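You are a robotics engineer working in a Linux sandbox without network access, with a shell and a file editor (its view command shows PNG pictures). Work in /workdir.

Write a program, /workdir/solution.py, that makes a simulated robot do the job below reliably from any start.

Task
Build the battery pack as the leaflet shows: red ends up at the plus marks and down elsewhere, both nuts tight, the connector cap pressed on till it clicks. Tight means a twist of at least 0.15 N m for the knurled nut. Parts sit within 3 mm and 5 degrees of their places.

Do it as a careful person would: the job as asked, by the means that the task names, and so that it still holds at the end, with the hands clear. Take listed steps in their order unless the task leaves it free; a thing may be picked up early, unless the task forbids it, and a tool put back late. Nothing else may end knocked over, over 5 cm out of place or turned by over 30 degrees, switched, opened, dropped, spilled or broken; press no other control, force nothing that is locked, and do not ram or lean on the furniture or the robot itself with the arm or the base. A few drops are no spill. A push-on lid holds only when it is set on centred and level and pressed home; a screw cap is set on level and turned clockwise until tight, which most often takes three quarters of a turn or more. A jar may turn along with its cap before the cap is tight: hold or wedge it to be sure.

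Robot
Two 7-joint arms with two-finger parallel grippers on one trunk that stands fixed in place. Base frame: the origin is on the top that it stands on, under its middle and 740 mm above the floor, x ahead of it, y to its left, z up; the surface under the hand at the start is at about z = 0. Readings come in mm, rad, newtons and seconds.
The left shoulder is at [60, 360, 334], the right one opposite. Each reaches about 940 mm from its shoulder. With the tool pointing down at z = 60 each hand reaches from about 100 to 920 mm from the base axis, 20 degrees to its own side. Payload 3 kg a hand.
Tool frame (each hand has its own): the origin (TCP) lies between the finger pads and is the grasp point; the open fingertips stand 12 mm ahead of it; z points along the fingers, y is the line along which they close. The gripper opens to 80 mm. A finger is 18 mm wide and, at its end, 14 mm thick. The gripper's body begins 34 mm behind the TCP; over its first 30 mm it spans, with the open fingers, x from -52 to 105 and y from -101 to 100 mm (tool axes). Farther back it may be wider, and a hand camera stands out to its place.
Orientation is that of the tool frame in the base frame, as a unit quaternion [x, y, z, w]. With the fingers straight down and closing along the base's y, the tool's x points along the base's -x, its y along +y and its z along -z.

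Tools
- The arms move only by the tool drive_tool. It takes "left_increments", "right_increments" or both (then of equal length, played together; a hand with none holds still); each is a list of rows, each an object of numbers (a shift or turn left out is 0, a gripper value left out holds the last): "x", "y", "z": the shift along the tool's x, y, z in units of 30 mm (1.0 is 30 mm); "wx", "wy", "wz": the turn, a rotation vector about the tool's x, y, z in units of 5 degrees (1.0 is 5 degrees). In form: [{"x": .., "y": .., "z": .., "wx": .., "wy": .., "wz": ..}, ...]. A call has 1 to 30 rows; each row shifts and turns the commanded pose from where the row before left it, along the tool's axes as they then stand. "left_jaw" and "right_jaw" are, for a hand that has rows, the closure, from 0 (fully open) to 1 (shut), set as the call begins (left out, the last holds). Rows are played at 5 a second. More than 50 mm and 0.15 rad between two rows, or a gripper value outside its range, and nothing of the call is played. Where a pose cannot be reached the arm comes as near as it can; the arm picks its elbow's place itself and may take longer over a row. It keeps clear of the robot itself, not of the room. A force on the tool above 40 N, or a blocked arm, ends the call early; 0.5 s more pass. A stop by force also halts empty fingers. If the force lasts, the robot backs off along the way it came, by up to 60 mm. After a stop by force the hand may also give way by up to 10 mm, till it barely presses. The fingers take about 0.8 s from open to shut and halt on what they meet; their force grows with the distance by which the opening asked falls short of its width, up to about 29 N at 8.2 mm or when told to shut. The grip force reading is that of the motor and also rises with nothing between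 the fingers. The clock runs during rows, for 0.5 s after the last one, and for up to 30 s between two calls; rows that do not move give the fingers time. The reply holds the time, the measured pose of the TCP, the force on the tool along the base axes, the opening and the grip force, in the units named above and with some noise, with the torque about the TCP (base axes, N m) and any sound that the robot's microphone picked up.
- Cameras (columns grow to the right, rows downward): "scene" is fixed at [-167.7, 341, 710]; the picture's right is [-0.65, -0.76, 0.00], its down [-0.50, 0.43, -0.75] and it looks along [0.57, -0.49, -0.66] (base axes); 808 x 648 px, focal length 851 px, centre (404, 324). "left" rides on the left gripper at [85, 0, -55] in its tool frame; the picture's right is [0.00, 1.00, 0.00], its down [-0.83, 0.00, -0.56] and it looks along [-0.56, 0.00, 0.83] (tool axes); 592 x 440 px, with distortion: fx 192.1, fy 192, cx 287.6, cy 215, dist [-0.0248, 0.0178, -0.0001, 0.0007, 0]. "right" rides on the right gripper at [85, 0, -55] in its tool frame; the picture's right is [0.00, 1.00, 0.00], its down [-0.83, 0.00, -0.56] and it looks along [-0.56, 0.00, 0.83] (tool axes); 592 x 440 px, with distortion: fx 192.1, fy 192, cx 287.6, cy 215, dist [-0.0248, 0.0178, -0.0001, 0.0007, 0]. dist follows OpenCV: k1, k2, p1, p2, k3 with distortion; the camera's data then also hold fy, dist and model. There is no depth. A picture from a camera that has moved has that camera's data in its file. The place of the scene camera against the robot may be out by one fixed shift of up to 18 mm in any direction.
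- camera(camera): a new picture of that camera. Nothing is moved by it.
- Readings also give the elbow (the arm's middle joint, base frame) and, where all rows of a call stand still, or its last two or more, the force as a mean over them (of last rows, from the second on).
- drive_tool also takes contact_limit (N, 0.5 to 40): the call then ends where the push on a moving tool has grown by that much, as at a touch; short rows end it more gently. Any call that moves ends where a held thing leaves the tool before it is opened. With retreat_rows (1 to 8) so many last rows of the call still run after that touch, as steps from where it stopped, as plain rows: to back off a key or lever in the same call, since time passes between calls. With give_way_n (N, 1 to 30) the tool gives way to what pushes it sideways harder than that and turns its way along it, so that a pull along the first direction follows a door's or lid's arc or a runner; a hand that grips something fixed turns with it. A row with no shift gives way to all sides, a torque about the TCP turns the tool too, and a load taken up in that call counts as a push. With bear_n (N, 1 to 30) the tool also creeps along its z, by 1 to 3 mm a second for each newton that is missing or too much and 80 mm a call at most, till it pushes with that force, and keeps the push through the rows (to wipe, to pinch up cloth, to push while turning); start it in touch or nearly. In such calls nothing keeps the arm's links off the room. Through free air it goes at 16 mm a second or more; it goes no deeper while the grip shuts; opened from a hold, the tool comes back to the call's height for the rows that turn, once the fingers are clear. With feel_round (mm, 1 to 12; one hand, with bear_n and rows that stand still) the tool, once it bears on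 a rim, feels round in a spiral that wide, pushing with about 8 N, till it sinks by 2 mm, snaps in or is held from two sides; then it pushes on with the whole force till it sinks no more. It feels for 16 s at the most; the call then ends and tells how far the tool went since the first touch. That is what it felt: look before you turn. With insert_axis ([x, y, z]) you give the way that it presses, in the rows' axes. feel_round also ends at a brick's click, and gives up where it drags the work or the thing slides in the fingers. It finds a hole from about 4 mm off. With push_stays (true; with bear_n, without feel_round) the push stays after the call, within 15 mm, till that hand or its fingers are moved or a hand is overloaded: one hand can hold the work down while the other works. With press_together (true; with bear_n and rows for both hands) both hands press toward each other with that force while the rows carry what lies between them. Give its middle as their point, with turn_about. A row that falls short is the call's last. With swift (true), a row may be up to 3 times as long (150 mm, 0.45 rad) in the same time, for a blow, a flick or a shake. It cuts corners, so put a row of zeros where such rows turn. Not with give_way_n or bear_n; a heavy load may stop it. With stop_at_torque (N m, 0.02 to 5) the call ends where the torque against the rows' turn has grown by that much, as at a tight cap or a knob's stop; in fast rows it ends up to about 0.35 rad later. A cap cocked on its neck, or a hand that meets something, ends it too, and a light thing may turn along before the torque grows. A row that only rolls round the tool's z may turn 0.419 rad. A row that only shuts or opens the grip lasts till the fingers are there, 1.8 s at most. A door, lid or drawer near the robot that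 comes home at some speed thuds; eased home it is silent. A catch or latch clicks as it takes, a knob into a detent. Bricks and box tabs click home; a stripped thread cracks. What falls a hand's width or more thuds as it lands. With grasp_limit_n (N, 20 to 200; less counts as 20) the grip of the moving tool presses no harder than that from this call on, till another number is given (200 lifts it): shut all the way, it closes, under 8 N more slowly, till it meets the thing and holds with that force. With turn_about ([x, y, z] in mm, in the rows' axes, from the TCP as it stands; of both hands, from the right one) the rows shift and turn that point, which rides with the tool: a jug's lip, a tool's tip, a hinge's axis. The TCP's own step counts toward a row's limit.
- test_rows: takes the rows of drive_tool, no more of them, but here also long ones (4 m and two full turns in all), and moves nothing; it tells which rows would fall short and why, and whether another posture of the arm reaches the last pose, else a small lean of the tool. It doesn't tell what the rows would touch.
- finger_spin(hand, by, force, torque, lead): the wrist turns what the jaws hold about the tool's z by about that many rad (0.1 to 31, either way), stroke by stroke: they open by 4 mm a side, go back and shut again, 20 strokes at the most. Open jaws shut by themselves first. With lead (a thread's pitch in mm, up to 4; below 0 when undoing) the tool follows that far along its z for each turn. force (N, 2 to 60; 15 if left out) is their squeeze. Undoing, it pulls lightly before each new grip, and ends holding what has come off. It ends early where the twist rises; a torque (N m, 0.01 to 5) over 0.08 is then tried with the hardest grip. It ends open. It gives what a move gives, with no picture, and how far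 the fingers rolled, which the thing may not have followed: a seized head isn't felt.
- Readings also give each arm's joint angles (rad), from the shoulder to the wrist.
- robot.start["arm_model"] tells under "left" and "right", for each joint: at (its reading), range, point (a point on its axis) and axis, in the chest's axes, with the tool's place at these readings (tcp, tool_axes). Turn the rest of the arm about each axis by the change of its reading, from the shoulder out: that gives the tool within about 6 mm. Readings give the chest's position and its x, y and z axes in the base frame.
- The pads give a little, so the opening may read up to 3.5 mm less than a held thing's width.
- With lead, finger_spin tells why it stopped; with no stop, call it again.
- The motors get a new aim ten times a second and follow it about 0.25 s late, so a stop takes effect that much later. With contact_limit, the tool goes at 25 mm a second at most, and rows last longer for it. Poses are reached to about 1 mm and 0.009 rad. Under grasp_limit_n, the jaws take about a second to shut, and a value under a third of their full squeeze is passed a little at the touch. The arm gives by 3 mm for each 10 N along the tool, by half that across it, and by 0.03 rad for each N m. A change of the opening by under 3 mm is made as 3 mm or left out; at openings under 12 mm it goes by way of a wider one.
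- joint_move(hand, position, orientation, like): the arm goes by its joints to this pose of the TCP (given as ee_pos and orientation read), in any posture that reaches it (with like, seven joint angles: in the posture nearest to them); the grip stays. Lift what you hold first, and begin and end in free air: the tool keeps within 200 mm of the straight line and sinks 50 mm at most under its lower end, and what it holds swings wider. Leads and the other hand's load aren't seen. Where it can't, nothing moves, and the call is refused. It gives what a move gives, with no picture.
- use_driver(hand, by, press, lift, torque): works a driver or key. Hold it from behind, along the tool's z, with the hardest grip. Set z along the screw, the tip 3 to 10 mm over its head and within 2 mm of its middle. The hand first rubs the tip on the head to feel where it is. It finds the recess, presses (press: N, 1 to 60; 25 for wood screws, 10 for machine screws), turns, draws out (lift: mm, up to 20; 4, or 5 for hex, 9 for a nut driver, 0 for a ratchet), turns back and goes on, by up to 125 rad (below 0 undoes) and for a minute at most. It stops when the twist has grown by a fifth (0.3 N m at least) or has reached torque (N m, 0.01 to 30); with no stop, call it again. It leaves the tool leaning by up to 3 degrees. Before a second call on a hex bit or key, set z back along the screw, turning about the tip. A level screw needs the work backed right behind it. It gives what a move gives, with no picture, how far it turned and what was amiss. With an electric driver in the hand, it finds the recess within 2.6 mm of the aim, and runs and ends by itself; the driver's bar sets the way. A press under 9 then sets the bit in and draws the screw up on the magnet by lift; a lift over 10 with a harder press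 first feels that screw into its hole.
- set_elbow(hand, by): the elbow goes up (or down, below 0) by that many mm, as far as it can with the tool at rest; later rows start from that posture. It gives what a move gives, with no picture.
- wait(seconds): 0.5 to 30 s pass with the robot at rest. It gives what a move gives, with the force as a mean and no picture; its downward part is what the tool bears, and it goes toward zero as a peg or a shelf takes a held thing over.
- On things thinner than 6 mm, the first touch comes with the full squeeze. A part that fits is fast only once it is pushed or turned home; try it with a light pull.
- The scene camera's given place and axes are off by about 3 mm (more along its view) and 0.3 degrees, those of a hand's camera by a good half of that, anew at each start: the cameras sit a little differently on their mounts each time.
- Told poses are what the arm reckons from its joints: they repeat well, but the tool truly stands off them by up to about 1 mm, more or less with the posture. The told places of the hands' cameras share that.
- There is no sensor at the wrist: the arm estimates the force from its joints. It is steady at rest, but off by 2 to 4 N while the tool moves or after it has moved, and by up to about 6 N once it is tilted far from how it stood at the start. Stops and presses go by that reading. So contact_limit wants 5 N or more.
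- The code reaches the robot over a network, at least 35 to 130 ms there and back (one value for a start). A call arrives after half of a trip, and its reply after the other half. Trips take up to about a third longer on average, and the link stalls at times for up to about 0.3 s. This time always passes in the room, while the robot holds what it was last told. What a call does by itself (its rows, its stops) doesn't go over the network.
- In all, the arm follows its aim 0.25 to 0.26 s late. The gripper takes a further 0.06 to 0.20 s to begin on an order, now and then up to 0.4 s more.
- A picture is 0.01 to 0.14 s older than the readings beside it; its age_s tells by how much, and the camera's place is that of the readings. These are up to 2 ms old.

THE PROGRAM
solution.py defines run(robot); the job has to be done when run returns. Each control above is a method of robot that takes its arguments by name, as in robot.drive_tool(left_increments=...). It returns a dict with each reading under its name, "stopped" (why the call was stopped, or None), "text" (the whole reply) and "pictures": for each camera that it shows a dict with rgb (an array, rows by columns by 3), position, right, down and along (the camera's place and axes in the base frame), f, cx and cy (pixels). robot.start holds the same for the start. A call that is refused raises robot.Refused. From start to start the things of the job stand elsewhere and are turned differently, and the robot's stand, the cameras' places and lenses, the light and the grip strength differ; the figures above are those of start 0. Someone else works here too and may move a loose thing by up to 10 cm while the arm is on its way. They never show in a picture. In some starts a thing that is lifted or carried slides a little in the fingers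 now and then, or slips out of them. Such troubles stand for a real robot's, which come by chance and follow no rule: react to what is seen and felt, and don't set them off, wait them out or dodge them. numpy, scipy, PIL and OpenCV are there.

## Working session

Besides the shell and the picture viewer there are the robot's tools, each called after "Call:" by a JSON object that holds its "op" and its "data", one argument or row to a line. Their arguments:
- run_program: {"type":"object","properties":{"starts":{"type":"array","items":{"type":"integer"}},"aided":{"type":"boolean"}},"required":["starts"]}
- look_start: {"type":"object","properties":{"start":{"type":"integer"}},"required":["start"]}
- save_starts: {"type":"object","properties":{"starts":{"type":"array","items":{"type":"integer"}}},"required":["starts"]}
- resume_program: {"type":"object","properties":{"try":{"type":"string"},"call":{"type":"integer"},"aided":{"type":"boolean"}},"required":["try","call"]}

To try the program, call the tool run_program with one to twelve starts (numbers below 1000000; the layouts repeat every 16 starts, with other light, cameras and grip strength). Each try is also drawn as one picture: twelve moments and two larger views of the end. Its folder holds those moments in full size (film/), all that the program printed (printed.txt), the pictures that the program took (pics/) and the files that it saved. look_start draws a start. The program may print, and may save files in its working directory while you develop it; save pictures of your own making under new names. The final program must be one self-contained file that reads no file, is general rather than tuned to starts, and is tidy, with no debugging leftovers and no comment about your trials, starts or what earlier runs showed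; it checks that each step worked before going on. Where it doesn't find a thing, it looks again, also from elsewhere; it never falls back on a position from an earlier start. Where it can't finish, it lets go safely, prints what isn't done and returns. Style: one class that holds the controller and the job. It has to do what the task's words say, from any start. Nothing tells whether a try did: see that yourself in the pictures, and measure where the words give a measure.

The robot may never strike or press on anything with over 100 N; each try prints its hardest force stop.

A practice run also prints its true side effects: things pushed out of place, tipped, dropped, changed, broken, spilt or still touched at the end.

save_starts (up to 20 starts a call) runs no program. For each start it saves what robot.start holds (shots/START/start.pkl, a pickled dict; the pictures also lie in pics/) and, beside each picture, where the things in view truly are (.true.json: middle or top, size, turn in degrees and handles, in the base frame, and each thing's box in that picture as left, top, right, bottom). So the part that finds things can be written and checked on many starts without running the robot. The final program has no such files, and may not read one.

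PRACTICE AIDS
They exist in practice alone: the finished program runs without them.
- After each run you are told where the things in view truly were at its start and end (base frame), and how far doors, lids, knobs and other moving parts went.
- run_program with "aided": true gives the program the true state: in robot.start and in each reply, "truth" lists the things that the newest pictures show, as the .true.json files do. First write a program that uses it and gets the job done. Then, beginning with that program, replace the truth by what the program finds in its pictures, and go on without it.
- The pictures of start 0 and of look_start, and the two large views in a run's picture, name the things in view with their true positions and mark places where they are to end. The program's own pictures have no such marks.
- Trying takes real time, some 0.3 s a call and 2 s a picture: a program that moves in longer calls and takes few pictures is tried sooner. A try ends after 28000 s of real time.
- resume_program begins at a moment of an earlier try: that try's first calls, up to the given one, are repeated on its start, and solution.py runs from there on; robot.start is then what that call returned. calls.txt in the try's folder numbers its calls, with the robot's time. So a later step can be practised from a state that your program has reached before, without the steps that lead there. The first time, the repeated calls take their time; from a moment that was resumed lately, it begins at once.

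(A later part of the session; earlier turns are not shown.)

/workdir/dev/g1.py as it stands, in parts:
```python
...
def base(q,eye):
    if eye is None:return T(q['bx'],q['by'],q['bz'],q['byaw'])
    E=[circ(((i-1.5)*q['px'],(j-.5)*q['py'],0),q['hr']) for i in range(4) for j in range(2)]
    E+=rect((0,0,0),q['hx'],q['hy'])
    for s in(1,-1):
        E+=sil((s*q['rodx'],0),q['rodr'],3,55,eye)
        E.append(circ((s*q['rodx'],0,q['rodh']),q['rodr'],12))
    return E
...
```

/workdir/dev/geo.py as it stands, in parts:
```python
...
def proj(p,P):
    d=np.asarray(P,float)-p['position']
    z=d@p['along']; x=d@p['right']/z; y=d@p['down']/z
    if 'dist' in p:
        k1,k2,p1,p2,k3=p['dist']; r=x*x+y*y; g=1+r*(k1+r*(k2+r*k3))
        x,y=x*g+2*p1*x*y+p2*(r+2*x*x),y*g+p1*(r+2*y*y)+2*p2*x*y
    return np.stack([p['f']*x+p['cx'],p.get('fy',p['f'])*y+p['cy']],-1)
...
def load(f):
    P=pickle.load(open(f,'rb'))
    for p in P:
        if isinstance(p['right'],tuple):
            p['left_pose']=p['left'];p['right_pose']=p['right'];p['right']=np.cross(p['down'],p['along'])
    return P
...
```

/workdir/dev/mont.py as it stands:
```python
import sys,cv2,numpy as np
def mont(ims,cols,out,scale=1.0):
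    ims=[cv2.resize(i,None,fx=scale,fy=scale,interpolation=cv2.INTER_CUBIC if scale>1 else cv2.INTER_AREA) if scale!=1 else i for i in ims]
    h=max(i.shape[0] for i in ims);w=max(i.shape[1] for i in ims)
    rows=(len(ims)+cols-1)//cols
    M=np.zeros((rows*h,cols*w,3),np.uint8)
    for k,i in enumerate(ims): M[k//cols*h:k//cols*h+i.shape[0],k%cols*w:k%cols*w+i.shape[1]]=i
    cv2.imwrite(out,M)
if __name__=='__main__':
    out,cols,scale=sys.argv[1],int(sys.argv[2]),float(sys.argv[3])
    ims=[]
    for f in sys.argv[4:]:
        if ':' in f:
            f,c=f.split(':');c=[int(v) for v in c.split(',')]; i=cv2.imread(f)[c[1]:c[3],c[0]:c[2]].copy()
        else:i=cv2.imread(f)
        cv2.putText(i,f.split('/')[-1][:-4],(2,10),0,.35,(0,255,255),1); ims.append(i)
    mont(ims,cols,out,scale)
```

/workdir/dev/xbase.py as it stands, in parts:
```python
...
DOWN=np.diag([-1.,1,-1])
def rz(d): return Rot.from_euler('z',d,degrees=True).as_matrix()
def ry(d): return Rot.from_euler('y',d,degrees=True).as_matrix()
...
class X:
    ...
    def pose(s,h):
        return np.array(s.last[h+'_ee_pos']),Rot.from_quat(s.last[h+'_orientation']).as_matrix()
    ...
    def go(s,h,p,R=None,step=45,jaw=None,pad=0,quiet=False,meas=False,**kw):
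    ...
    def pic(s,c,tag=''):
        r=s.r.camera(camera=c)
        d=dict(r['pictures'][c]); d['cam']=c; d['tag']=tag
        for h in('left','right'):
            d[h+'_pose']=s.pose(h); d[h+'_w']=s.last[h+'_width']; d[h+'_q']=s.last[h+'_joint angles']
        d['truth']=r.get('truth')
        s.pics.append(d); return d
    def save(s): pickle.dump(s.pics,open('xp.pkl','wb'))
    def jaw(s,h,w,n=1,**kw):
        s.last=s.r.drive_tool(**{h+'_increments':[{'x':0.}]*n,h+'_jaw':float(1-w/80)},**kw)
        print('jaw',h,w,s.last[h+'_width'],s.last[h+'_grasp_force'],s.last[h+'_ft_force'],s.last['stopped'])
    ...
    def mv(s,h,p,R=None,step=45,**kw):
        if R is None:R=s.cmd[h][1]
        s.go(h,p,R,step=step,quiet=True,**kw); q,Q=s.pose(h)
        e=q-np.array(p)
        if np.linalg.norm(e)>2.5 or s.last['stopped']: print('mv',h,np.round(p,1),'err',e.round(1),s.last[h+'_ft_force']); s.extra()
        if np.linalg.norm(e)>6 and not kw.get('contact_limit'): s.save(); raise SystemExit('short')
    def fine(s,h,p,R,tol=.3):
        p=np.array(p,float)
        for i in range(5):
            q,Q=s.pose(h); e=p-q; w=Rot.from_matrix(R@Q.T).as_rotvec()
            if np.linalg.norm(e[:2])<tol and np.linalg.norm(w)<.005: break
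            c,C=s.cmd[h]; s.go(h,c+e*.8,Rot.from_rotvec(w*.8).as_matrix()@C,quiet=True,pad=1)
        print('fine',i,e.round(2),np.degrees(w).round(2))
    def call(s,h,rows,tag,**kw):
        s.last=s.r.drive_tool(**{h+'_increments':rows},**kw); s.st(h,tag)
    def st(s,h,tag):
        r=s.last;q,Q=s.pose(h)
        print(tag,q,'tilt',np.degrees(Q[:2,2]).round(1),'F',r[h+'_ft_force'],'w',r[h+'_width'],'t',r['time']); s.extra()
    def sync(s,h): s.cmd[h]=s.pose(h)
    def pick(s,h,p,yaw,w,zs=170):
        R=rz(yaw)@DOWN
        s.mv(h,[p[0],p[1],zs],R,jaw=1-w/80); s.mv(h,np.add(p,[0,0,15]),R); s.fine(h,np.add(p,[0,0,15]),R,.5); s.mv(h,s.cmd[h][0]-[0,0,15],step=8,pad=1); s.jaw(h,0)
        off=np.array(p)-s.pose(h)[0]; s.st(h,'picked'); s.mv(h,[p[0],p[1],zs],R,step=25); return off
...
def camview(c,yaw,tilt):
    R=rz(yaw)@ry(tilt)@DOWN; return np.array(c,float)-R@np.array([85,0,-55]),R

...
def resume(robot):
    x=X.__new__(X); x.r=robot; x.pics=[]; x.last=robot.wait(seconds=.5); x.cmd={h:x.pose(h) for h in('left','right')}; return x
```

Call:
{"op": "resume_program", "data": {
  "try": "013_start11",
  "call": 224,
  "aided": true
}}

```text
start 11: the program crashed; ended at 566 s after 66 calls; force stops 1, the hardest at 40 N; side effects: pk cover is still touched; picture: runs/017_start11/film.png
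truly, at the start (base frame, mm): lithium cell middle [312.0, 228.0, 47.0], turned -90.0 degrees; lithium cell middle [188.0, 241.0, 47.0], turned -12.0 degrees; lithium cell middle [414.0, 49.0, 47.0], turned -4.0 degrees; lithium cell middle [374.0, 182.0, 47.0], turned 120.0 degrees; lithium cell middle [312.0, 136.0, 47.0], turned -170.0 degrees; lithium cell middle [374.0, 136.0, 47.0], turned -100.0 degrees; lithium cell middle [388.0, -11.0, 47.0], turned 140.0 degrees; lithium cell middle [415.0, -94.0, 47.0], turned -53.0 degrees; rod sleeve middle [196.0, 200.0, 29.0], turned -47.0 degrees; contact bridge middle [175.0, -180.0, 22.0], turned -149.0 degrees; rod sleeve middle [143.0, 5.0, 15.0], turned 64.0 degrees; contact bridge middle [224.0, -263.0, 22.0], turned 88.0 degrees; cell collar middle [380.0, -218.0, 24.0], turned -90.0 degrees; pack cover middle [294.0, -222.0, 25.0], turned -90.0 degrees; knurled nut middle [168.0, 72.0, 21.0], turned -123.0 degrees; knurled nut middle [212.0, -4.0, 21.0], turned 26.0 degrees
truly, at the end (base frame, mm): lithium cell middle [302.0, -8.0, 51.0], turned -90.0 degrees; lithium cell middle [302.0, 14.0, 51.0], turned 90.0 degrees; lithium cell middle [301.0, -54.0, 51.0], turned -100.0 degrees; lithium cell middle [301.0, -31.0, 51.0], turned 37.0 degrees; rod sleeve middle [291.0, 41.0, 55.0], turned -93.0 degrees; contact bridge middle [290.0, -43.0, 91.0], turned 89.0 degrees; cell collar middle [290.0, -20.0, 80.0], turned -91.0 degrees; pack cover middle [290.0, -20.0, 93.0], turned -91.0 degrees; knurled nut middle [291.0, 40.0, 103.0], turned -156.0 degrees; connector cap middle [143.0, -53.0, 8.0], turned -98.0 degrees; battery kit board middle [290.0, -20.0, 12.0], turned -90.0 degrees; cell holder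 middle [290.0, -34.0, 60.0], turned -90.0 degrees; battery kit leaflet middle [559.0, 17.0, 133.0], turned -88.0 degrees; folded orange t-shirt middle [40.0, -1023.0, 31.0], turned -89.0 degrees; folded orange t-shirt middle [48.0, -1018.0, 10.0], turned -91.0 degrees; wire reel middle [615.0, 330.0, 21.0], turned -171.0 degrees
short
```

```bash
cd /workdir/runs/017_start11; grep -v "^fine\|^jaw" log.txt | sed 's/the force on the tool changed by as much.*/TOUCH/' | cut -c1-210 | tail -70; tail -1 calls.txt
```

```text
[-2.775, -0.634, 1.349, 2.128, 0.658, 1.25, -0.143]
picked [ 224.  -263.7   33.3] tilt [-15.    0.1] F [0.2, -0.9, -0.8] w 13.2 t 324.0
mv left [291.2 -42.9 100. ] err [-1.1 -0.8  3.6] [1.0, 0.5, 0.3]
   >> stopped in row 4 (left hand): TOUCH
down [290.1 -43.7 103.6] tilt [-14.9  -0.1] F [1.0, 0.5, 0.3] w 13.2 t 334.7
   >> stopped in row 4 (left hand): TOUCH
picked [ 293.4 -221.5   27.3] tilt [0. 0.] F [-0.1, -0.1, -0.9] w 51.2 t 345.2
mv left [290.5 -20.3  92. ] err [0.2 0.3 3.4] [0.1, -1.8, -1.3]
   >> stopped in row 7 (left hand): TOUCH
down [290.7 -20.   95.4] tilt [0. 0.] F [0.1, -1.8, -1.3] w 51.2 t 352.1
   >> stopped in row 7 (left hand): TOUCH
picked [168.   72.6  28.5] tilt [-0.1  0.1] F [-0.7, -0.6, -0.4] w 19.1 t 365.2
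mv left [290.2  39.5 108. ] err [-0.1  0.3  6.8] [-1.7, -0.3, 0.9]
   >> stopped in row 5 (left hand): TOUCH
down [290.1  39.8 114.8] tilt [-0.2  0. ] F [-1.7, -0.3, 0.9] w 18.8 t 371.9
   >> stopped in row 5 (left hand): TOUCH
feel [289.7  40.6 115. ] tilt [ 0.1 -0.2] F [-0.8, 0.2, 0.6] w 18.8 t 376.4
   >> the left tool went since the first touch: [-0.3, 0.7, 0.1] | stopped in row 1 (left hand): it sank and bears again, or is held from two sides; the commanded pose is now the measured one
spin [290.2  40.4 113.2] tilt [-0.2 -0.7] F [1.1, -0.9, 0.4] w 31.0 t 437.7
   >> fingers rolled: 19.897 | strokes: 7
spin [289.9  40.3 109.8] tilt [-0.9 -0.1] F [-1.3, -0.4, -0.4] w 30.4 t 507.6
   >> fingers rolled: 18.675 | strokes: 7
spin [291.   40.5 110.3] tilt [-0.5 -0.2] F [-0.8, -0.3, -1.8] w 30.7 t 545.4
   >> fingers rolled: 4.73 | strokes: 4 | stopped: the twist at the wrist rose to the torque asked for
tilted [211.7  -3.1  29.5] tilt [21.5  0.1] F [1.0, -1.6, -0.8] w 19.1 t 555.6
put [261.4 131.4  28.5] tilt [21.5  0.1] F [0.3, 0.5, 4.1] w 19.1 t 561.3
mv left [261 130  43] err [ 0.3 -1.1 18. ] [-1.8, 1.5, 4.6]
   >> stops so far: 1, the hardest at 40 N | stopped in row 4 (left hand): the force on the tool passed its limit at 40 N (the readings are from after the stop); the commanded pose is now the measured one
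290 566.1 s drive_tool
```

```bash
cd /workdir; cat dev/xbase.py > solution.py; cat >> solution.py <<'E'
def run(robot):
    sys.stdout=open('log.txt','w',buffering=1)
    x=resume(robot); L,Rr='left','right'; bx,by=290.5,-20.3
    def nut(t):
        R=rz(-60)@DOWN
        x.mv(L,[*t,190],R); x.mv(L,[*t,123],R,step=25); x.fine(L,[*t,123],R); x.pic(L,'over')
        x.mv(L,[*x.cmd[L][0][:2],108],R,step=3,contact_limit=5); x.st(L,'down')
        x.call(L,[{'x':0}],'feel',bear_n=5,feel_round=3); x.pic(L,'on')
        for k in range(6):
            x.last=robot.finger_spin(hand=L,by=31,lead=.8,torque=.25); x.st(L,'spin'); print(x.last['stopped'],list(x.last)[-6:])
            if x.last['stopped']: break
        x.pic(L,'spun'); x.sync(L); x.mv(L,[*x.cmd[L][0][:2],190],R)
    x.pick(L,[261,131,28],-90,36,190); nut((bx,by-60))
    x.mv(L,[200,0,190],rz(-90)@DOWN)
    x.mv(L,*camview((143,20,130),-90,10)); p=x.pic(L,'cap'); print([t for t in p['truth'] if 'cap' in t['name']])
    R=rz(-98)@ry(38)@DOWN
    x.mv(L,[143,-55,60],R,jaw=1-40/80); x.pic(L,'cap'); x.fine(L,[143,-55,30],R); x.mv(L,x.cmd[L][0]-[0,0,13.5],step=6,pad=1,contact_limit=6); x.jaw(L,0); x.st(L,'picked'); x.pic(L,'held'); off=x.pose(L)[0]-[143,-53,7.5]; print(off)
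    x.mv(L,[143,-55,100]); R=rz(-90)@ry(38)@DOWN; off=rz(8)@off
    x.mv(L,[143,-150,150],R); t=np.array([bx,by-86,0])+off
    x.mv(L,t+[0,-30,140]); x.mv(L,t+[0,-30,62],step=10,contact_limit=6); x.pic(L,'near'); x.mv(L,t+[0,0,56],step=8,contact_limit=6);x.st(L,'over'); x.pic(L,'over'); x.pic('scene')
    x.save()
E
```

```text
(no output)
```

Call:
{"op": "resume_program", "data": {
  "try": "017_start11",
  "call": 289,
  "aided": true
}}

```text
start 11: the program crashed; ended at 792 s after 38 calls; force stops 0; side effects: pk cap is still touched; picture: runs/018_start11/film.png
truly, at the start (base frame, mm): lithium cell middle [312.0, 228.0, 47.0], turned -90.0 degrees; lithium cell middle [188.0, 241.0, 47.0], turned -12.0 degrees; lithium cell middle [414.0, 49.0, 47.0], turned -4.0 degrees; lithium cell middle [374.0, 182.0, 47.0], turned 120.0 degrees; lithium cell middle [312.0, 136.0, 47.0], turned -170.0 degrees; lithium cell middle [374.0, 136.0, 47.0], turned -100.0 degrees; lithium cell middle [388.0, -11.0, 47.0], turned 140.0 degrees; lithium cell middle [415.0, -94.0, 47.0], turned -53.0 degrees; rod sleeve middle [196.0, 200.0, 29.0], turned -47.0 degrees; contact bridge middle [175.0, -180.0, 22.0], turned -149.0 degrees; rod sleeve middle [143.0, 5.0, 15.0], turned 64.0 degrees; contact bridge middle [224.0, -263.0, 22.0], turned 88.0 degrees; cell collar middle [380.0, -218.0, 24.0], turned -90.0 degrees; pack cover middle [294.0, -222.0, 25.0], turned -90.0 degrees; knurled nut middle [168.0, 72.0, 21.0], turned -123.0 degrees; knurled nut middle [212.0, -4.0, 21.0], turned 26.0 degrees
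truly, at the end (base frame, mm): lithium cell middle [279.0, 14.0, 52.0], turned -61.0 degrees; lithium cell middle [279.0, -9.0, 52.0], turned 119.0 degrees; lithium cell middle [278.0, -55.0, 52.0], turned -171.0 degrees; lithium cell middle [278.0, -32.0, 52.0], turned -131.0 degrees; rod sleeve middle [291.0, 40.0, 55.0], turned -93.0 degrees; pack cover middle [290.0, -21.0, 93.0], turned -91.0 degrees; knurled nut middle [290.0, -80.0, 103.0], turned 17.0 degrees; connector cap middle [143.0, -57.0, 81.0], turned -99.0 degrees; cell holder middle [290.0, -35.0, 60.0], turned -90.0 degrees; battery kit board middle [290.0, -20.0, 13.0], turned -90.0 degrees; folded orange t-shirt middle [40.0, -1023.0, 31.0], turned -89.0 degrees; folded orange t-shirt middle [48.0, -1018.0, 10.0], turned -91.0 degrees; battery kit leaflet middle [559.0, 17.0, 133.0], turned -88.0 degrees; orange crew t-shirt middle [48.0, -600.0, 30.0], its own corners (two of the hem, then the upper outer ends) [[-29.0, -579.0, 2.0], [37.0, -629.0, 5.0], [36.0, -686.0, 1.0], [-7.0, -511.0, 1.0]], the middle of its top edge [147.0, -625.0, 9.0], 18% lying open
short
```

```bash
cd /workdir/runs/018_start11; grep -v "^fine\|^jaw" log.txt | sed 's/the force on the tool changed by as much.*/TOUCH/' | cut -c1-250 | tail -70; tail -1 calls.txt; cd ../../dev; python - <<'E'
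from geo import *
P=load('/workdir/runs/018_start11/xp.pkl')
mont([p['rgb'][60:400,130:470,::-1] for p in P if p['cam']!='scene'][2:],3,'/workdir/v/a.png',1.5)
E
```

```text
picked [260.7 131.1  28. ] tilt [-0.2  0.1] F [-0.5, 0.1, -1.0] w 19.1 t 576.1
mv left [289.  -80.1 108. ] err [ 1.2 -0.6 10.5] [-0.4, 0.0, 0.4]
   >> stopped in row 4 (left hand): TOUCH
down [290.2 -80.7 118.5] tilt [0.3 0.1] F [-0.4, 0.0, 0.4] w 19.1 t 584.0
   >> stopped in row 4 (left hand): TOUCH
feel [289.8 -79.9 115.3] tilt [0.1 0.1] F [-0.8, 0.1, 0.1] w 18.8 t 590.1
   >> the left tool went since the first touch: [-0.6, 0.7, -3.3] | stopped in row 1 (left hand): it sank and bears again, or is held from two sides; the commanded pose is now the measured one
spin [290.3 -80.6 113.7] tilt [ 0.3 -0.2] F [0.0, -0.2, -0.5] w 31.4 t 654.5
   >> fingers rolled: 12.584 | strokes: 8
None ['chest axes', 'head pan, tilt', 'fingers rolled', 'strokes', 'truth', 'pictures']
spin [290.2 -80.  112.3] tilt [-0.1 -0.1] F [0.3, -1.2, -0.6] w 31.0 t 713.6
   >> fingers rolled: 15.708 | strokes: 6
None ['chest axes', 'head pan, tilt', 'fingers rolled', 'strokes', 'truth', 'pictures']
spin [289.8 -80.5 111.5] tilt [ 0.3 -0.8] F [0.5, -0.2, -1.0] w 30.7 t 777.0
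   >> fingers rolled: 10.385 | strokes: 7 | stopped: the twist at the wrist rose to the torque asked for
the twist at the wrist rose to the torque asked for ['chest axes', 'head pan, tilt', 'fingers rolled', 'strokes', 'truth', 'pictures']
[{'name': 'connector cap', 'centre': [143.0, -53.0, 8.0], 'size': [14.0, 21.0, 15.0], 'yaw': -98.0, 'tilt': 0, 'foot_top_z': [0.0, 15.0]}]
mv left [142.9 -54.9  16.5] err [ 0.6  0.5 12.5] [-2.3, 1.5, -0.9]
   >> stopped in row 2 (left hand): TOUCH
picked [143.6 -54.4  29. ] tilt [ 4.7 35.3] F [-1.9, 1.6, -1.5] w 18.8 t 790.0
[ 0.6 -1.4 21.5]
mv left [ 143 -150  150] err [ -0.1  91.1 -47.7] [-1.5, 2.3, -1.6]
   >> left hand out of reach, approached as far as the arm can: row 1 (row 1: the arm would meet the other arm; short by 31.0 mm and 0.035 rad)
327 791.7 s drive_tool
```

View /workdir/v/a.png

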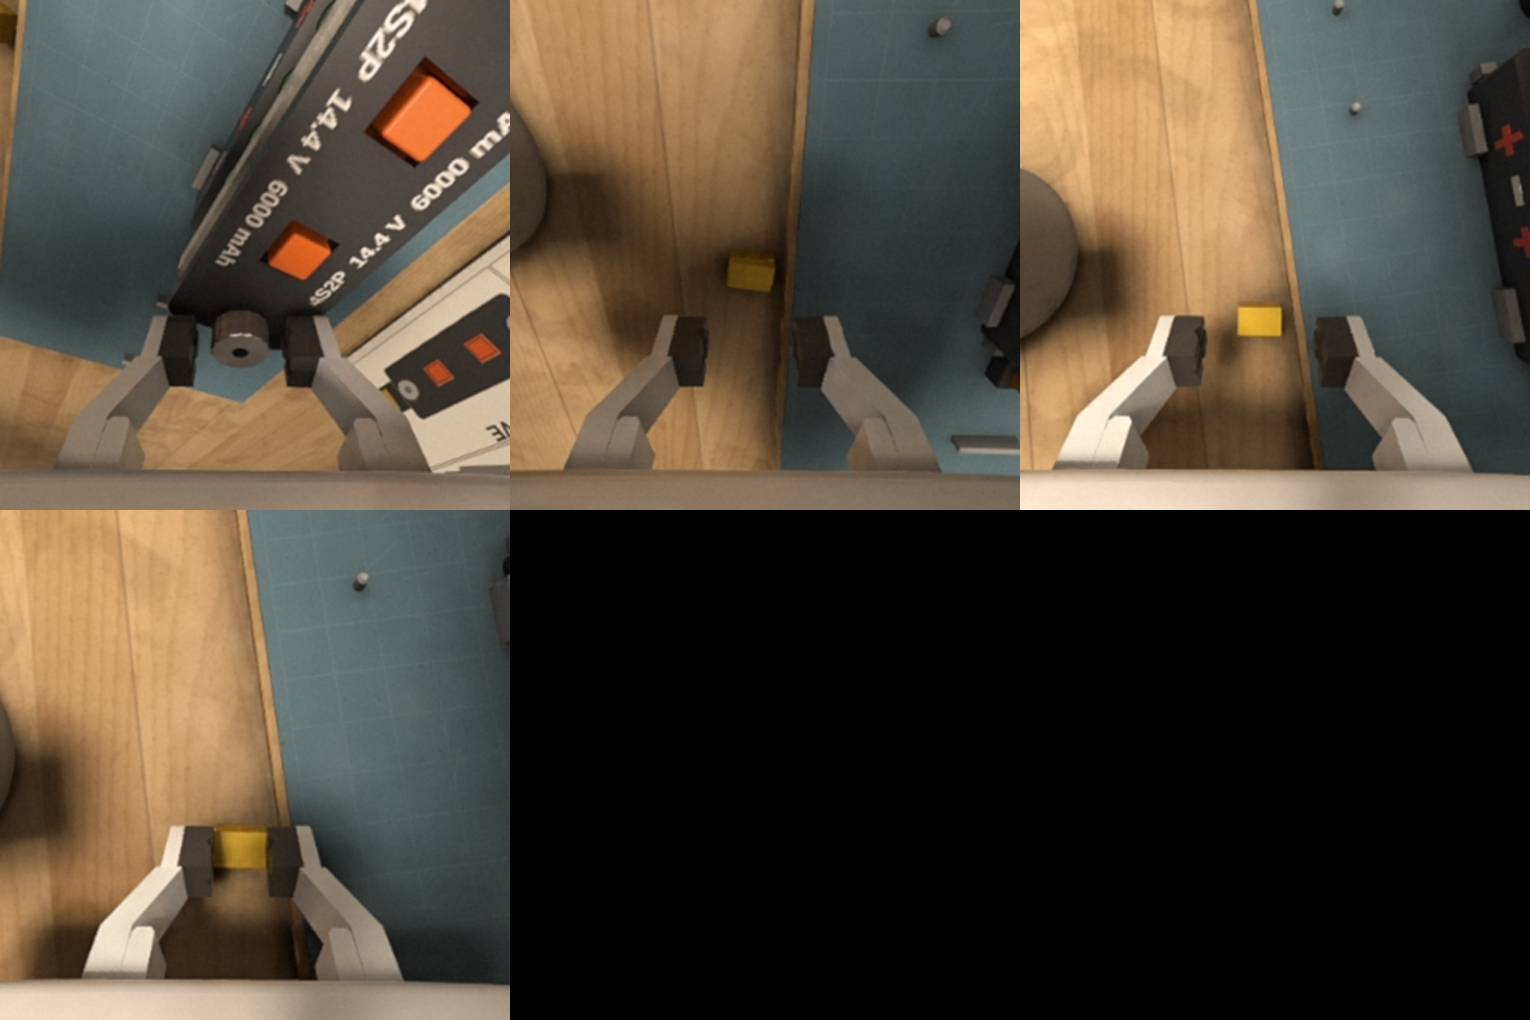

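```bash
cd /workdir; grep -n camera runs/018_start11/calls.txt | tail -4; cat dev/xbase.py > solution.py; cat >> solution.py <<'E'
def run(robot):
    sys.stdout=open('log.txt','w',buffering=1)
    x=resume(robot); L,Rr='left','right'; bx,by=290.2,-20.3
    x.mv(L,[143,-20,190],rz(-98)@DOWN); x.mv(L,[143,-53,190],rz(-188)@DOWN)
    R=rz(-188)@ry(-0)@DOWN
    x.mv(L,[140,-53,150],rz(-100)@DOWN); x.mv(L,[140,-53,150],rz(-8)@DOWN)
    x.mv(L,[141,-53,40],jaw=1-28/80,step=20,contact_limit=6); x.mv(L,[141,-53,14],step=6,contact_limit=6,pad=1); x.jaw(L,0); x.st(L,'p1'); off=x.pose(L)[0]-[143,-53,7.5]
    x.mv(L,[141,-53,170]); x.mv(L,[230,110,170],rz(0)@DOWN); x.mv(L,[230,170,170],rz(-90)@DOWN); x.mv(L,[230,170,170],rz(-90)@DOWN) if 0 else None
    x.save()
E
cat dev/xbase.py > solution.py; cat >> solution.py <<'E'
def run(robot):
    sys.stdout=open('log.txt','w',buffering=1)
    x=resume(robot); L,Rr='left','right'; bx,by=290.2,-20.3
    x.mv(L,[160,-20,190],rz(-98)@DOWN); x.mv(L,[141,-53,170],rz(-8)@DOWN)
    x.mv(L,[141,-53,40],jaw=1-28/80,step=20); x.mv(L,[141,-53,14],step=6,contact_limit=6,pad=1); x.jaw(L,0); x.st(L,'p1'); off=rz(-90+8)@(x.pose(L)[0]-[143,-53,7.5])
    c=np.array([390,150-300,21.5]); c=np.array([400,-160,21.5])
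    x.mv(L,[141,-53,190]); x.mv(L,[c[0],c[1],190],rz(-90)@DOWN) if 0 else None
    off=rz(8)@(x.pose(L)[0]*[1,1,0]+[0,0,14]-[143,-53,7.5]); c=np.array([380,-215,21.5])
    x.mv(L,[c[0]+off[0],c[1]+off[1],190],rz(0)@DOWN); x.mv(L,c+off+[0,0,12],step=25); x.mv(L,c+off-[0,0,2],step=4,contact_limit=5); x.st(L,'put'); x.sync(L); x.jaw(L,28); x.mv(L,c+[0,0,120])
    R=rz(-90)@ry(40)@DOWN
    x.mv(L,c+[0,0,120],rz(-45)@ry(20)@DOWN); x.mv(L,c+[0,-3,50],R,jaw=1-36/80); p=x.pic(L,'cap'); T=[t for t in p['truth'] if 'cap' in t['name']]; print(T)
    if T: c[:2]=T[0]['centre'][:2]
    x.fine(L,c+[0,-3,22],R); x.mv(L,x.cmd[L][0]-[0,0,11],step=6,pad=1,contact_limit=6); x.jaw(L,0); x.st(L,'picked'); x.pic(L,'held'); off=x.pose(L)[0]-c; print(off)
    x.mv(L,c+[0,0,80]); t=np.array([bx,by-86,0])+off
    x.mv(L,t+[0,-60,85]); x.mv(L,t+[0,-25,56],step=10,contact_limit=6); x.pic(L,'near'); x.mv(L,t+[0,0,56],step=6,contact_limit=6);x.st(L,'over'); x.pic(L,'over'); x.pic('scene')
    x.save()
E
```

```text
311:311 777.0 s camera
315:315 781.6 s camera
317:317 783.0 s camera
325:325 790.0 s camera
```

Call:
{"op": "resume_program", "data": {
  "try": "018_start11",
  "call": 315,
  "aided": true
}}

```text
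start 11: the program ran to its end; ended at 817 s after 27 calls; force stops 0; side effects: pk cap is still touched; picture: runs/019_start11/film.png
truly, at the start (base frame, mm): lithium cell middle [312.0, 228.0, 47.0], turned -90.0 degrees; lithium cell middle [188.0, 241.0, 47.0], turned -12.0 degrees; lithium cell middle [414.0, 49.0, 47.0], turned -4.0 degrees; lithium cell middle [374.0, 182.0, 47.0], turned 120.0 degrees; lithium cell middle [312.0, 136.0, 47.0], turned -170.0 degrees; lithium cell middle [374.0, 136.0, 47.0], turned -100.0 degrees; lithium cell middle [388.0, -11.0, 47.0], turned 140.0 degrees; lithium cell middle [415.0, -94.0, 47.0], turned -53.0 degrees; rod sleeve middle [196.0, 200.0, 29.0], turned -47.0 degrees; contact bridge middle [175.0, -180.0, 22.0], turned -149.0 degrees; rod sleeve middle [143.0, 5.0, 15.0], turned 64.0 degrees; contact bridge middle [224.0, -263.0, 22.0], turned 88.0 degrees; cell collar middle [380.0, -218.0, 24.0], turned -90.0 degrees; pack cover middle [294.0, -222.0, 25.0], turned -90.0 degrees; knurled nut middle [168.0, 72.0, 21.0], turned -123.0 degrees; knurled nut middle [212.0, -4.0, 21.0], turned 26.0 degrees
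truly, at the end (base frame, mm): contact bridge middle [291.0, 2.0, 92.0], turned 179.0 degrees; contact bridge middle [290.0, -44.0, 92.0], turned 89.0 degrees; cell collar middle [290.0, -21.0, 80.0], turned -91.0 degrees; pack cover middle [290.0, -21.0, 93.0], turned -91.0 degrees; knurled nut middle [291.0, 40.0, 103.0], turned -157.0 degrees; knurled nut middle [290.0, -80.0, 103.0], turned 17.0 degrees; connector cap middle [290.0, -107.0, 57.0], turned -90.0 degrees; cell holder middle [290.0, -35.0, 60.0], turned -90.0 degrees; battery kit board middle [290.0, -20.0, 13.0], turned -90.0 degrees; battery kit leaflet middle [559.0, 17.0, 133.0], turned -88.0 degrees; folded orange t-shirt middle [40.0, -1023.0, 31.0], turned -89.0 degrees; folded orange t-shirt middle [48.0, -1018.0, 10.0], turned -91.0 degrees; orange crew t-shirt middle [48.0, -600.0, 30.0], its own corners (two of the hem, then the upper outer ends) [[-29.0, -579.0, 2.0], [37.0, -629.0, 5.0], [36.0, -686.0, 1.0], [-7.0, -511.0, 1.0]], the middle of its top edge [147.0, -625.0, 9.0], 18% lying open
```

```bash
cd /workdir/runs/019_start11; grep -v "^fine\|^jaw" log.txt | sed 's/the force on the tool changed by as much.*/TOUCH/' | cut -c1-250 | tail -70; tail -1 calls.txt; cd ../../dev; python - <<'E'
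from geo import *
P=load('/workdir/runs/019_start11/xp.pkl')
mont([p['rgb'][140:370,170:410,::-1] for p in P if p['cam']!='scene'],4,'/workdir/v/a.png',1.7)
E
```

```text
p1 [141.1 -53.   13.2] tilt [-0.2  0.2] F [-1.1, -0.5, -0.6] w 12.5 t 793.3
mv left [ 378.  -214.2  190. ] err [ 1.2  0.5 -2.4] [0.3, -0.2, -2.2]
mv left [ 378.  -214.2   26. ] err [0.9 1.1 1. ] [0.2, -0.3, 0.8]
   >> stopped in row 4 (left hand): TOUCH
put [ 378.9 -213.1   27. ] tilt [0. 0.] F [0.2, -0.3, 0.8] w 12.5 t 800.0
   >> stopped in row 4 (left hand): TOUCH
[{'name': 'connector cap', 'centre': [380.0, -213.0, 22.0], 'size': [14.0, 21.0, 15.0], 'yaw': -90.0, 'tilt': 0, 'foot_top_z': [14.0, 29.0]}]
picked [ 380.1 -215.9   34.1] tilt [-0.1 36.7] F [-0.9, 1.5, -1.2] w 19.8 t 810.3
[ 0.1 -2.9 12.6]
over [ 290.6 -109.4   68.7] tilt [-0.1 36.7] F [-0.1, 2.0, -1.1] w 20.5 t 816.4
342 816.5 s camera
```

View /workdir/v/a.png

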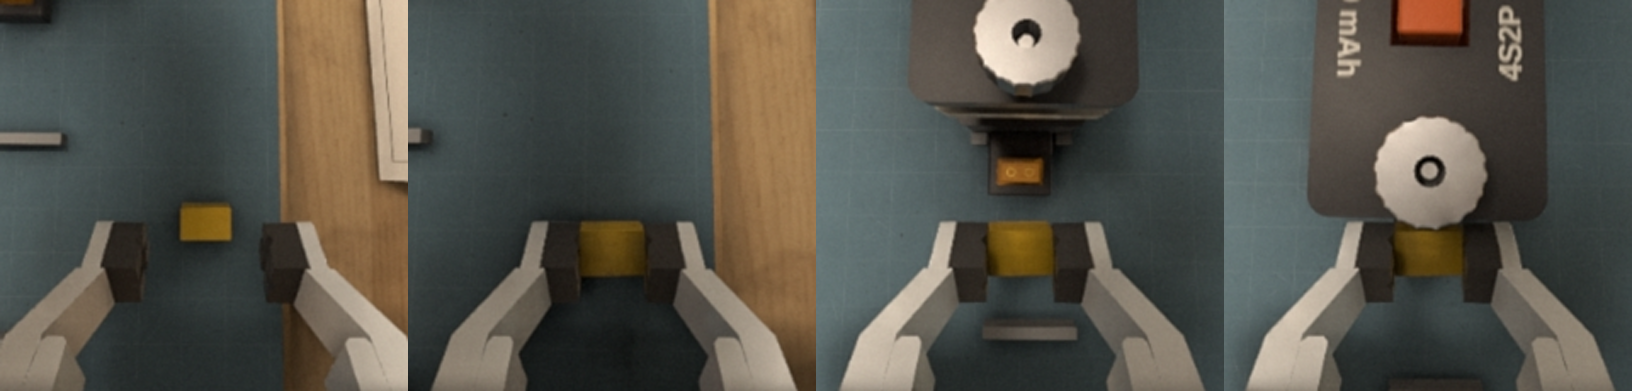

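```bash
cd /workdir; cat dev/xbase.py > solution.py; cat >> solution.py <<'E'
def run(robot):
    sys.stdout=open('log.txt','w',buffering=1)
    x=resume(robot); L='left'; p,R=x.pose(L)
    x.fine(L,[290.3,-111.2,62],R)
    x.mv(L,x.cmd[L][0]-[0,0,20],step=3,contact_limit=5); x.st(L,'touch'); x.sync(L)
    for k in range(14):
        x.go(L,x.cmd[L][0]-[0,0,1.5],quiet=True,pad=2); x.st(L,'push')
        if x.last['left_ft_force'][2]>28: break
    x.pic(L)
    x.go(L,x.cmd[L][0]+[0,0,6],quiet=True,pad=2); x.st(L,'ease')
    x.jaw(L,32); x.mv(L,x.pose(L)[0]+[0,-28,15],step=10); p=x.pic(L); print([t for t in p['truth'] if 'cap' in t['name']])
    x.mv(L,x.pose(L)[0]+[0,-40,40]); x.pic(L)
    x.save()
E
```

```text
(no output)
```

Call:
{"op": "resume_program", "data": {
  "try": "019_start11",
  "call": 342,
  "aided": true
}}

```text
start 11: the program ran to its end; ended at 839 s after 22 calls; force stops 0; side effects: none; picture: runs/020_start11/film.png
truly, at the start (base frame, mm): lithium cell middle [312.0, 228.0, 47.0], turned -90.0 degrees; lithium cell middle [188.0, 241.0, 47.0], turned -12.0 degrees; lithium cell middle [414.0, 49.0, 47.0], turned -4.0 degrees; lithium cell middle [374.0, 182.0, 47.0], turned 120.0 degrees; lithium cell middle [312.0, 136.0, 47.0], turned -170.0 degrees; lithium cell middle [374.0, 136.0, 47.0], turned -100.0 degrees; lithium cell middle [388.0, -11.0, 47.0], turned 140.0 degrees; lithium cell middle [415.0, -94.0, 47.0], turned -53.0 degrees; rod sleeve middle [196.0, 200.0, 29.0], turned -47.0 degrees; contact bridge middle [175.0, -180.0, 22.0], turned -149.0 degrees; rod sleeve middle [143.0, 5.0, 15.0], turned 64.0 degrees; contact bridge middle [224.0, -263.0, 22.0], turned 88.0 degrees; cell collar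 middle [380.0, -218.0, 24.0], turned -90.0 degrees; pack cover middle [294.0, -222.0, 25.0], turned -90.0 degrees; knurled nut middle [168.0, 72.0, 21.0], turned -123.0 degrees; knurled nut middle [212.0, -4.0, 21.0], turned 26.0 degrees
truly, at the end (base frame, mm): contact bridge middle [290.0, 2.0, 92.0], turned 180.0 degrees; rod sleeve middle [290.0, -81.0, 55.0], turned 59.0 degrees; contact bridge middle [290.0, -44.0, 92.0], turned 90.0 degrees; cell collar middle [290.0, -21.0, 80.0], turned -90.0 degrees; pack cover middle [290.0, -21.0, 93.0], turned -90.0 degrees; knurled nut middle [290.0, 39.0, 103.0], turned -156.0 degrees; knurled nut middle [290.0, -81.0, 103.0], turned 18.0 degrees; connector cap middle [290.0, -109.0, 39.0], turned -89.0 degrees; cell holder middle [290.0, -35.0, 60.0], turned -90.0 degrees; battery kit board middle [290.0, -20.0, 13.0], turned -90.0 degrees; battery kit leaflet middle [559.0, 17.0, 133.0], turned -88.0 degrees; folded orange t-shirt middle [40.0, -1023.0, 31.0], turned -89.0 degrees; folded orange t-shirt middle [48.0, -1018.0, 10.0], turned -91.0 degrees; orange crew t-shirt middle [48.0, -600.0, 30.0], its own corners (two of the hem, then the upper outer ends) [[-29.0, -579.0, 2.0], [37.0, -629.0, 5.0], [36.0, -686.0, 1.0], [-7.0, -511.0, 1.0]], the middle of its top edge [147.0, -625.0, 9.0], 18% lying open
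```

```bash
cd /workdir/runs/020_start11; grep -v "^fine\|^jaw" log.txt | sed 's/the force on the tool changed by as much.*/TOUCH/' | cut -c1-250 | tail -70; tail -1 calls.txt; cd ../../dev; python - <<'E'
from geo import *
P=load('/workdir/runs/020_start11/xp.pkl')
mont([p['rgb'][120:350,170:410,::-1] for p in P if p['cam']!='scene'],4,'/workdir/v/a.png',1.7)
E
```

```text
mv left [ 291.3 -111.1   42.1] err [-0.6 -0.3  9.6] [-1.3, 2.1, 0.5]
   >> stopped in row 6 (left hand): TOUCH
touch [ 290.7 -111.4   51.7] tilt [-0.1 36.7] F [-1.3, 2.1, 0.5] w 20.5 t 824.1
   >> stopped in row 6 (left hand): TOUCH
push [ 290.7 -111.7   51.4] tilt [-0.1 36.7] F [-1.8, 3.3, 4.3] w 20.5 t 825.2
push [ 290.2 -111.3   50.6] tilt [ 0.1 36.8] F [-2.0, 4.3, 5.1] w 20.5 t 826.4
   >> heard: snap
push [ 290.3 -111.3   50.5] tilt [ 0.1 36.8] F [-1.9, 4.8, 7.9] w 20.5 t 827.5
push [ 290.3 -111.4   50.3] tilt [ 0.1 36.8] F [-2.8, 7.1, 13.7] w 20.5 t 828.7
push [ 290.4 -111.4   50.3] tilt [-0.  36.9] F [-3.3, 8.4, 16.9] w 20.5 t 829.9
push [ 290.5 -111.5   50.1] tilt [-0.1 36.8] F [-4.2, 10.7, 22.9] w 20.5 t 831.0
push [ 290.7 -111.4   49.9] tilt [-0.2 36.9] F [-4.7, 12.0, 25.6] w 20.5 t 832.2
push [ 290.8 -111.5   50.3] tilt [-0.2 36.9] F [-5.9, 15.3, 33.7] w 20.5 t 833.3
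ease [ 290.6 -111.7   50.5] tilt [-0.2 36.8] F [-3.4, 8.9, 17.1] w 20.5 t 834.5
[{'name': 'connector cap', 'centre': [290.0, -109.0, 39.0], 'size': [14.0, 21.0, 15.0], 'yaw': -89.0, 'tilt': 0, 'foot_top_z': [31.0, 46.0]}]
364 838.8 s camera
```

View /workdir/v/a.png

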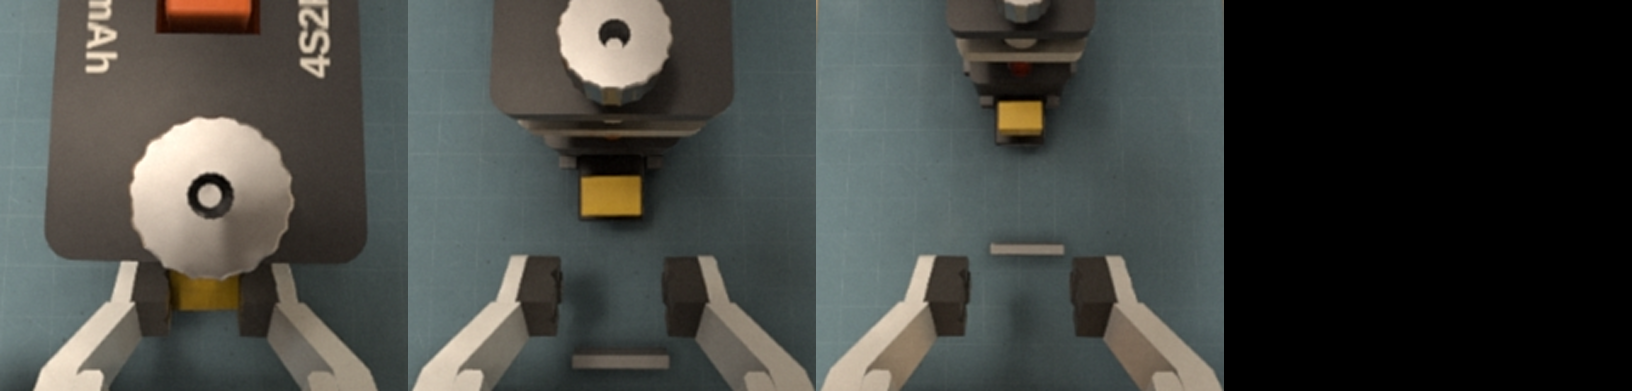

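```bash
cd /workdir
cd dev; cat > c1.py <<'E'
from geo import *
import matplotlib; 
E
python -c "import matplotlib" ; cat > c1.py <<'E'
from geo import *
pts={}
for s in (0,1,2,4,6,7,8,10):
    P=load('/workdir/runs/009_start%d/xp.pkl'%s)
    T={}
    for p in P:
        for t in p['truth'] or []: T[(t['name'],tuple(t['centre']))]=t
    cv=[t for t in T.values() if t['name']=='pack cover'][0]['centre'];b=np.array([cv[0]-4,cv[1]+202,0])
    for p in P:
        if p['tag'] not in('survey',):continue
        im=cv2.GaussianBlur(p['rgb'].astype(np.float32),(0,0),.8)
        def add(k,X):
            for u,v in proj(p,np.reshape(X,(-1,3))):
                if 20<u<570 and 10<v<262: pts.setdefault(k,[]).append((s,p['cam']=='left',*im[int(v),int(u)]))
        for t in T.values():
            c=np.array(t['centre']);n=t['name'].split()[-1]
            if n=='cell' and t['tilt'] in(0,180):
                d=p['position']-c
                if np.hypot(*d[:2])>90: add('green',c)
                if t['tilt']==0: add('red',c+[[6.5,0,32],[-6.5,0,32],[0,6.5,32],[0,-6.5,32]])
                else: add('minus',c+[0,0,32])
            if n=='sleeve': add('sleeve',c)
            if n=='bridge': add('orange',c+[[0,0,5],[12,0,-3],[0,12,-3]])
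            if n=='nut': add('nut',c+[[6,0,7],[-6,0,7]])
            if n=='cap': add('cap',c)
            if n=='cover': add('cover',c+[0,0,3])
            if n=='collar': add('collar',c+[[18,58,-2],[-18,-58,-2]])
        g=np.random.rand(30,3)
        add('wood',b+[-200,-250,0]+g*[50,500,0]); add('mat',b+[-70,-250,14]+g*[30,500,0]); add('plug',b+[0,-88,38])
col=dict(green=(0,160,0),red=(0,0,255),minus=(200,200,0),sleeve=(0,0,110),orange=(0,130,255),nut=(255,0,255),cap=(0,220,220),cover=(0,0,0),collar=(150,150,150),wood=(90,140,180),mat=(200,100,0),plug=(120,0,120))
im=np.full((900,1200,3),255,np.uint8)
f=lambda a,b:(int(330+a*400),int(250-b*400))
for a in np.arange(-.8,2.2,.2): cv2.line(im,f(a,-2),f(a,1),(225,)*3); cv2.putText(im,'%.1f'%a,(f(a,0)[0],890),0,.4,0)
for b in np.arange(-1.6,.7,.2): cv2.line(im,f(-1,b),f(3,b),(225,)*3); cv2.putText(im,'%.1f'%b,(2,f(0,b)[1]),0,.4,0)
for i,(k,v) in enumerate(pts.items()):
    v=np.array(v);a=np.log((v[:,2]+4)/(v[:,3]+4));b=np.log((v[:,4]+4)/(v[:,3]+4))
    for x,y in zip(a,b): cv2.circle(im,f(x,y),2,col[k],-1)
    cv2.putText(im,k,(1100,20+18*i),0,.5,col[k],2)
    print(k,np.percentile(v[:,2:].max(1),[5,50,95]))
    if k in('wood','mat','collar'): print([(np.median(a[m]).round(2).item(),np.median(b[m]).round(2).item()) for s in np.unique(v[:,0]) for c in(0,1) for m in [(v[:,0]==s)&(v[:,1]==c)] if m.any()])
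cv2.imwrite('/workdir/v/a.png',im)
E
python c1.py
```

```text
green [ 57.24  77.21 121.03]
red [120.65 183.55 242.75]
orange [172.13 226.43 254.53]
nut [121.98 198.32 253.21]
wood [165.8  205.48 248.93]
[(0.23, -0.3), (0.19, -0.29), (0.21, -0.37), (0.21, -0.38), (0.2, -0.28), (0.22, -0.33), (0.18, -0.3), (0.18, -0.29), (0.3, -0.38), (0.25, -0.37), (0.19, -0.24), (0.2, -0.29), (0.17, -0.25), (0.16, -0.27), (0.21, -0.34), (0.23, -0.35)]
mat [ 83.49 129.98 169.73]
[(-0.14, 0.06), (-0.19, 0.09), (-0.16, 0.01), (-0.16, 0.01), (-0.19, 0.1), (-0.17, 0.07), (-0.19, 0.06), (-0.2, 0.08), (-0.07, -0.0), (-0.14, 0.03), (-0.2, 0.12), (-0.19, 0.08), (-0.19, 0.1), (-0.2, 0.08), (-0.16, 0.03), (-0.15, 0.03)]
sleeve [ 54.52  92.69 202.8 ]
cap [199.34 200.74 240.21]
minus [ 99.3  149.87 254.42]
collar [145.42 201.32 232.17]
[(0.09, -0.08), (0.05, -0.07), (0.08, -0.14), (0.07, -0.14), (0.05, -0.07), (0.06, -0.1), (0.04, -0.09), (0.04, -0.08), (0.17, -0.17), (0.09, -0.13), (0.04, -0.03), (0.06, -0.09), (0.04, -0.05), (0.25, -0.34), (0.07, -0.13), (0.1, -0.13)]
cover [ 79.25  94.03 156.62]
plug [156.29 231.48 254.26]Traceback (most recent call last):
  File "<string>", line 1, in <module>
    import matplotlib
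ModuleNotFoundError: No module named 'matplotlib'
```

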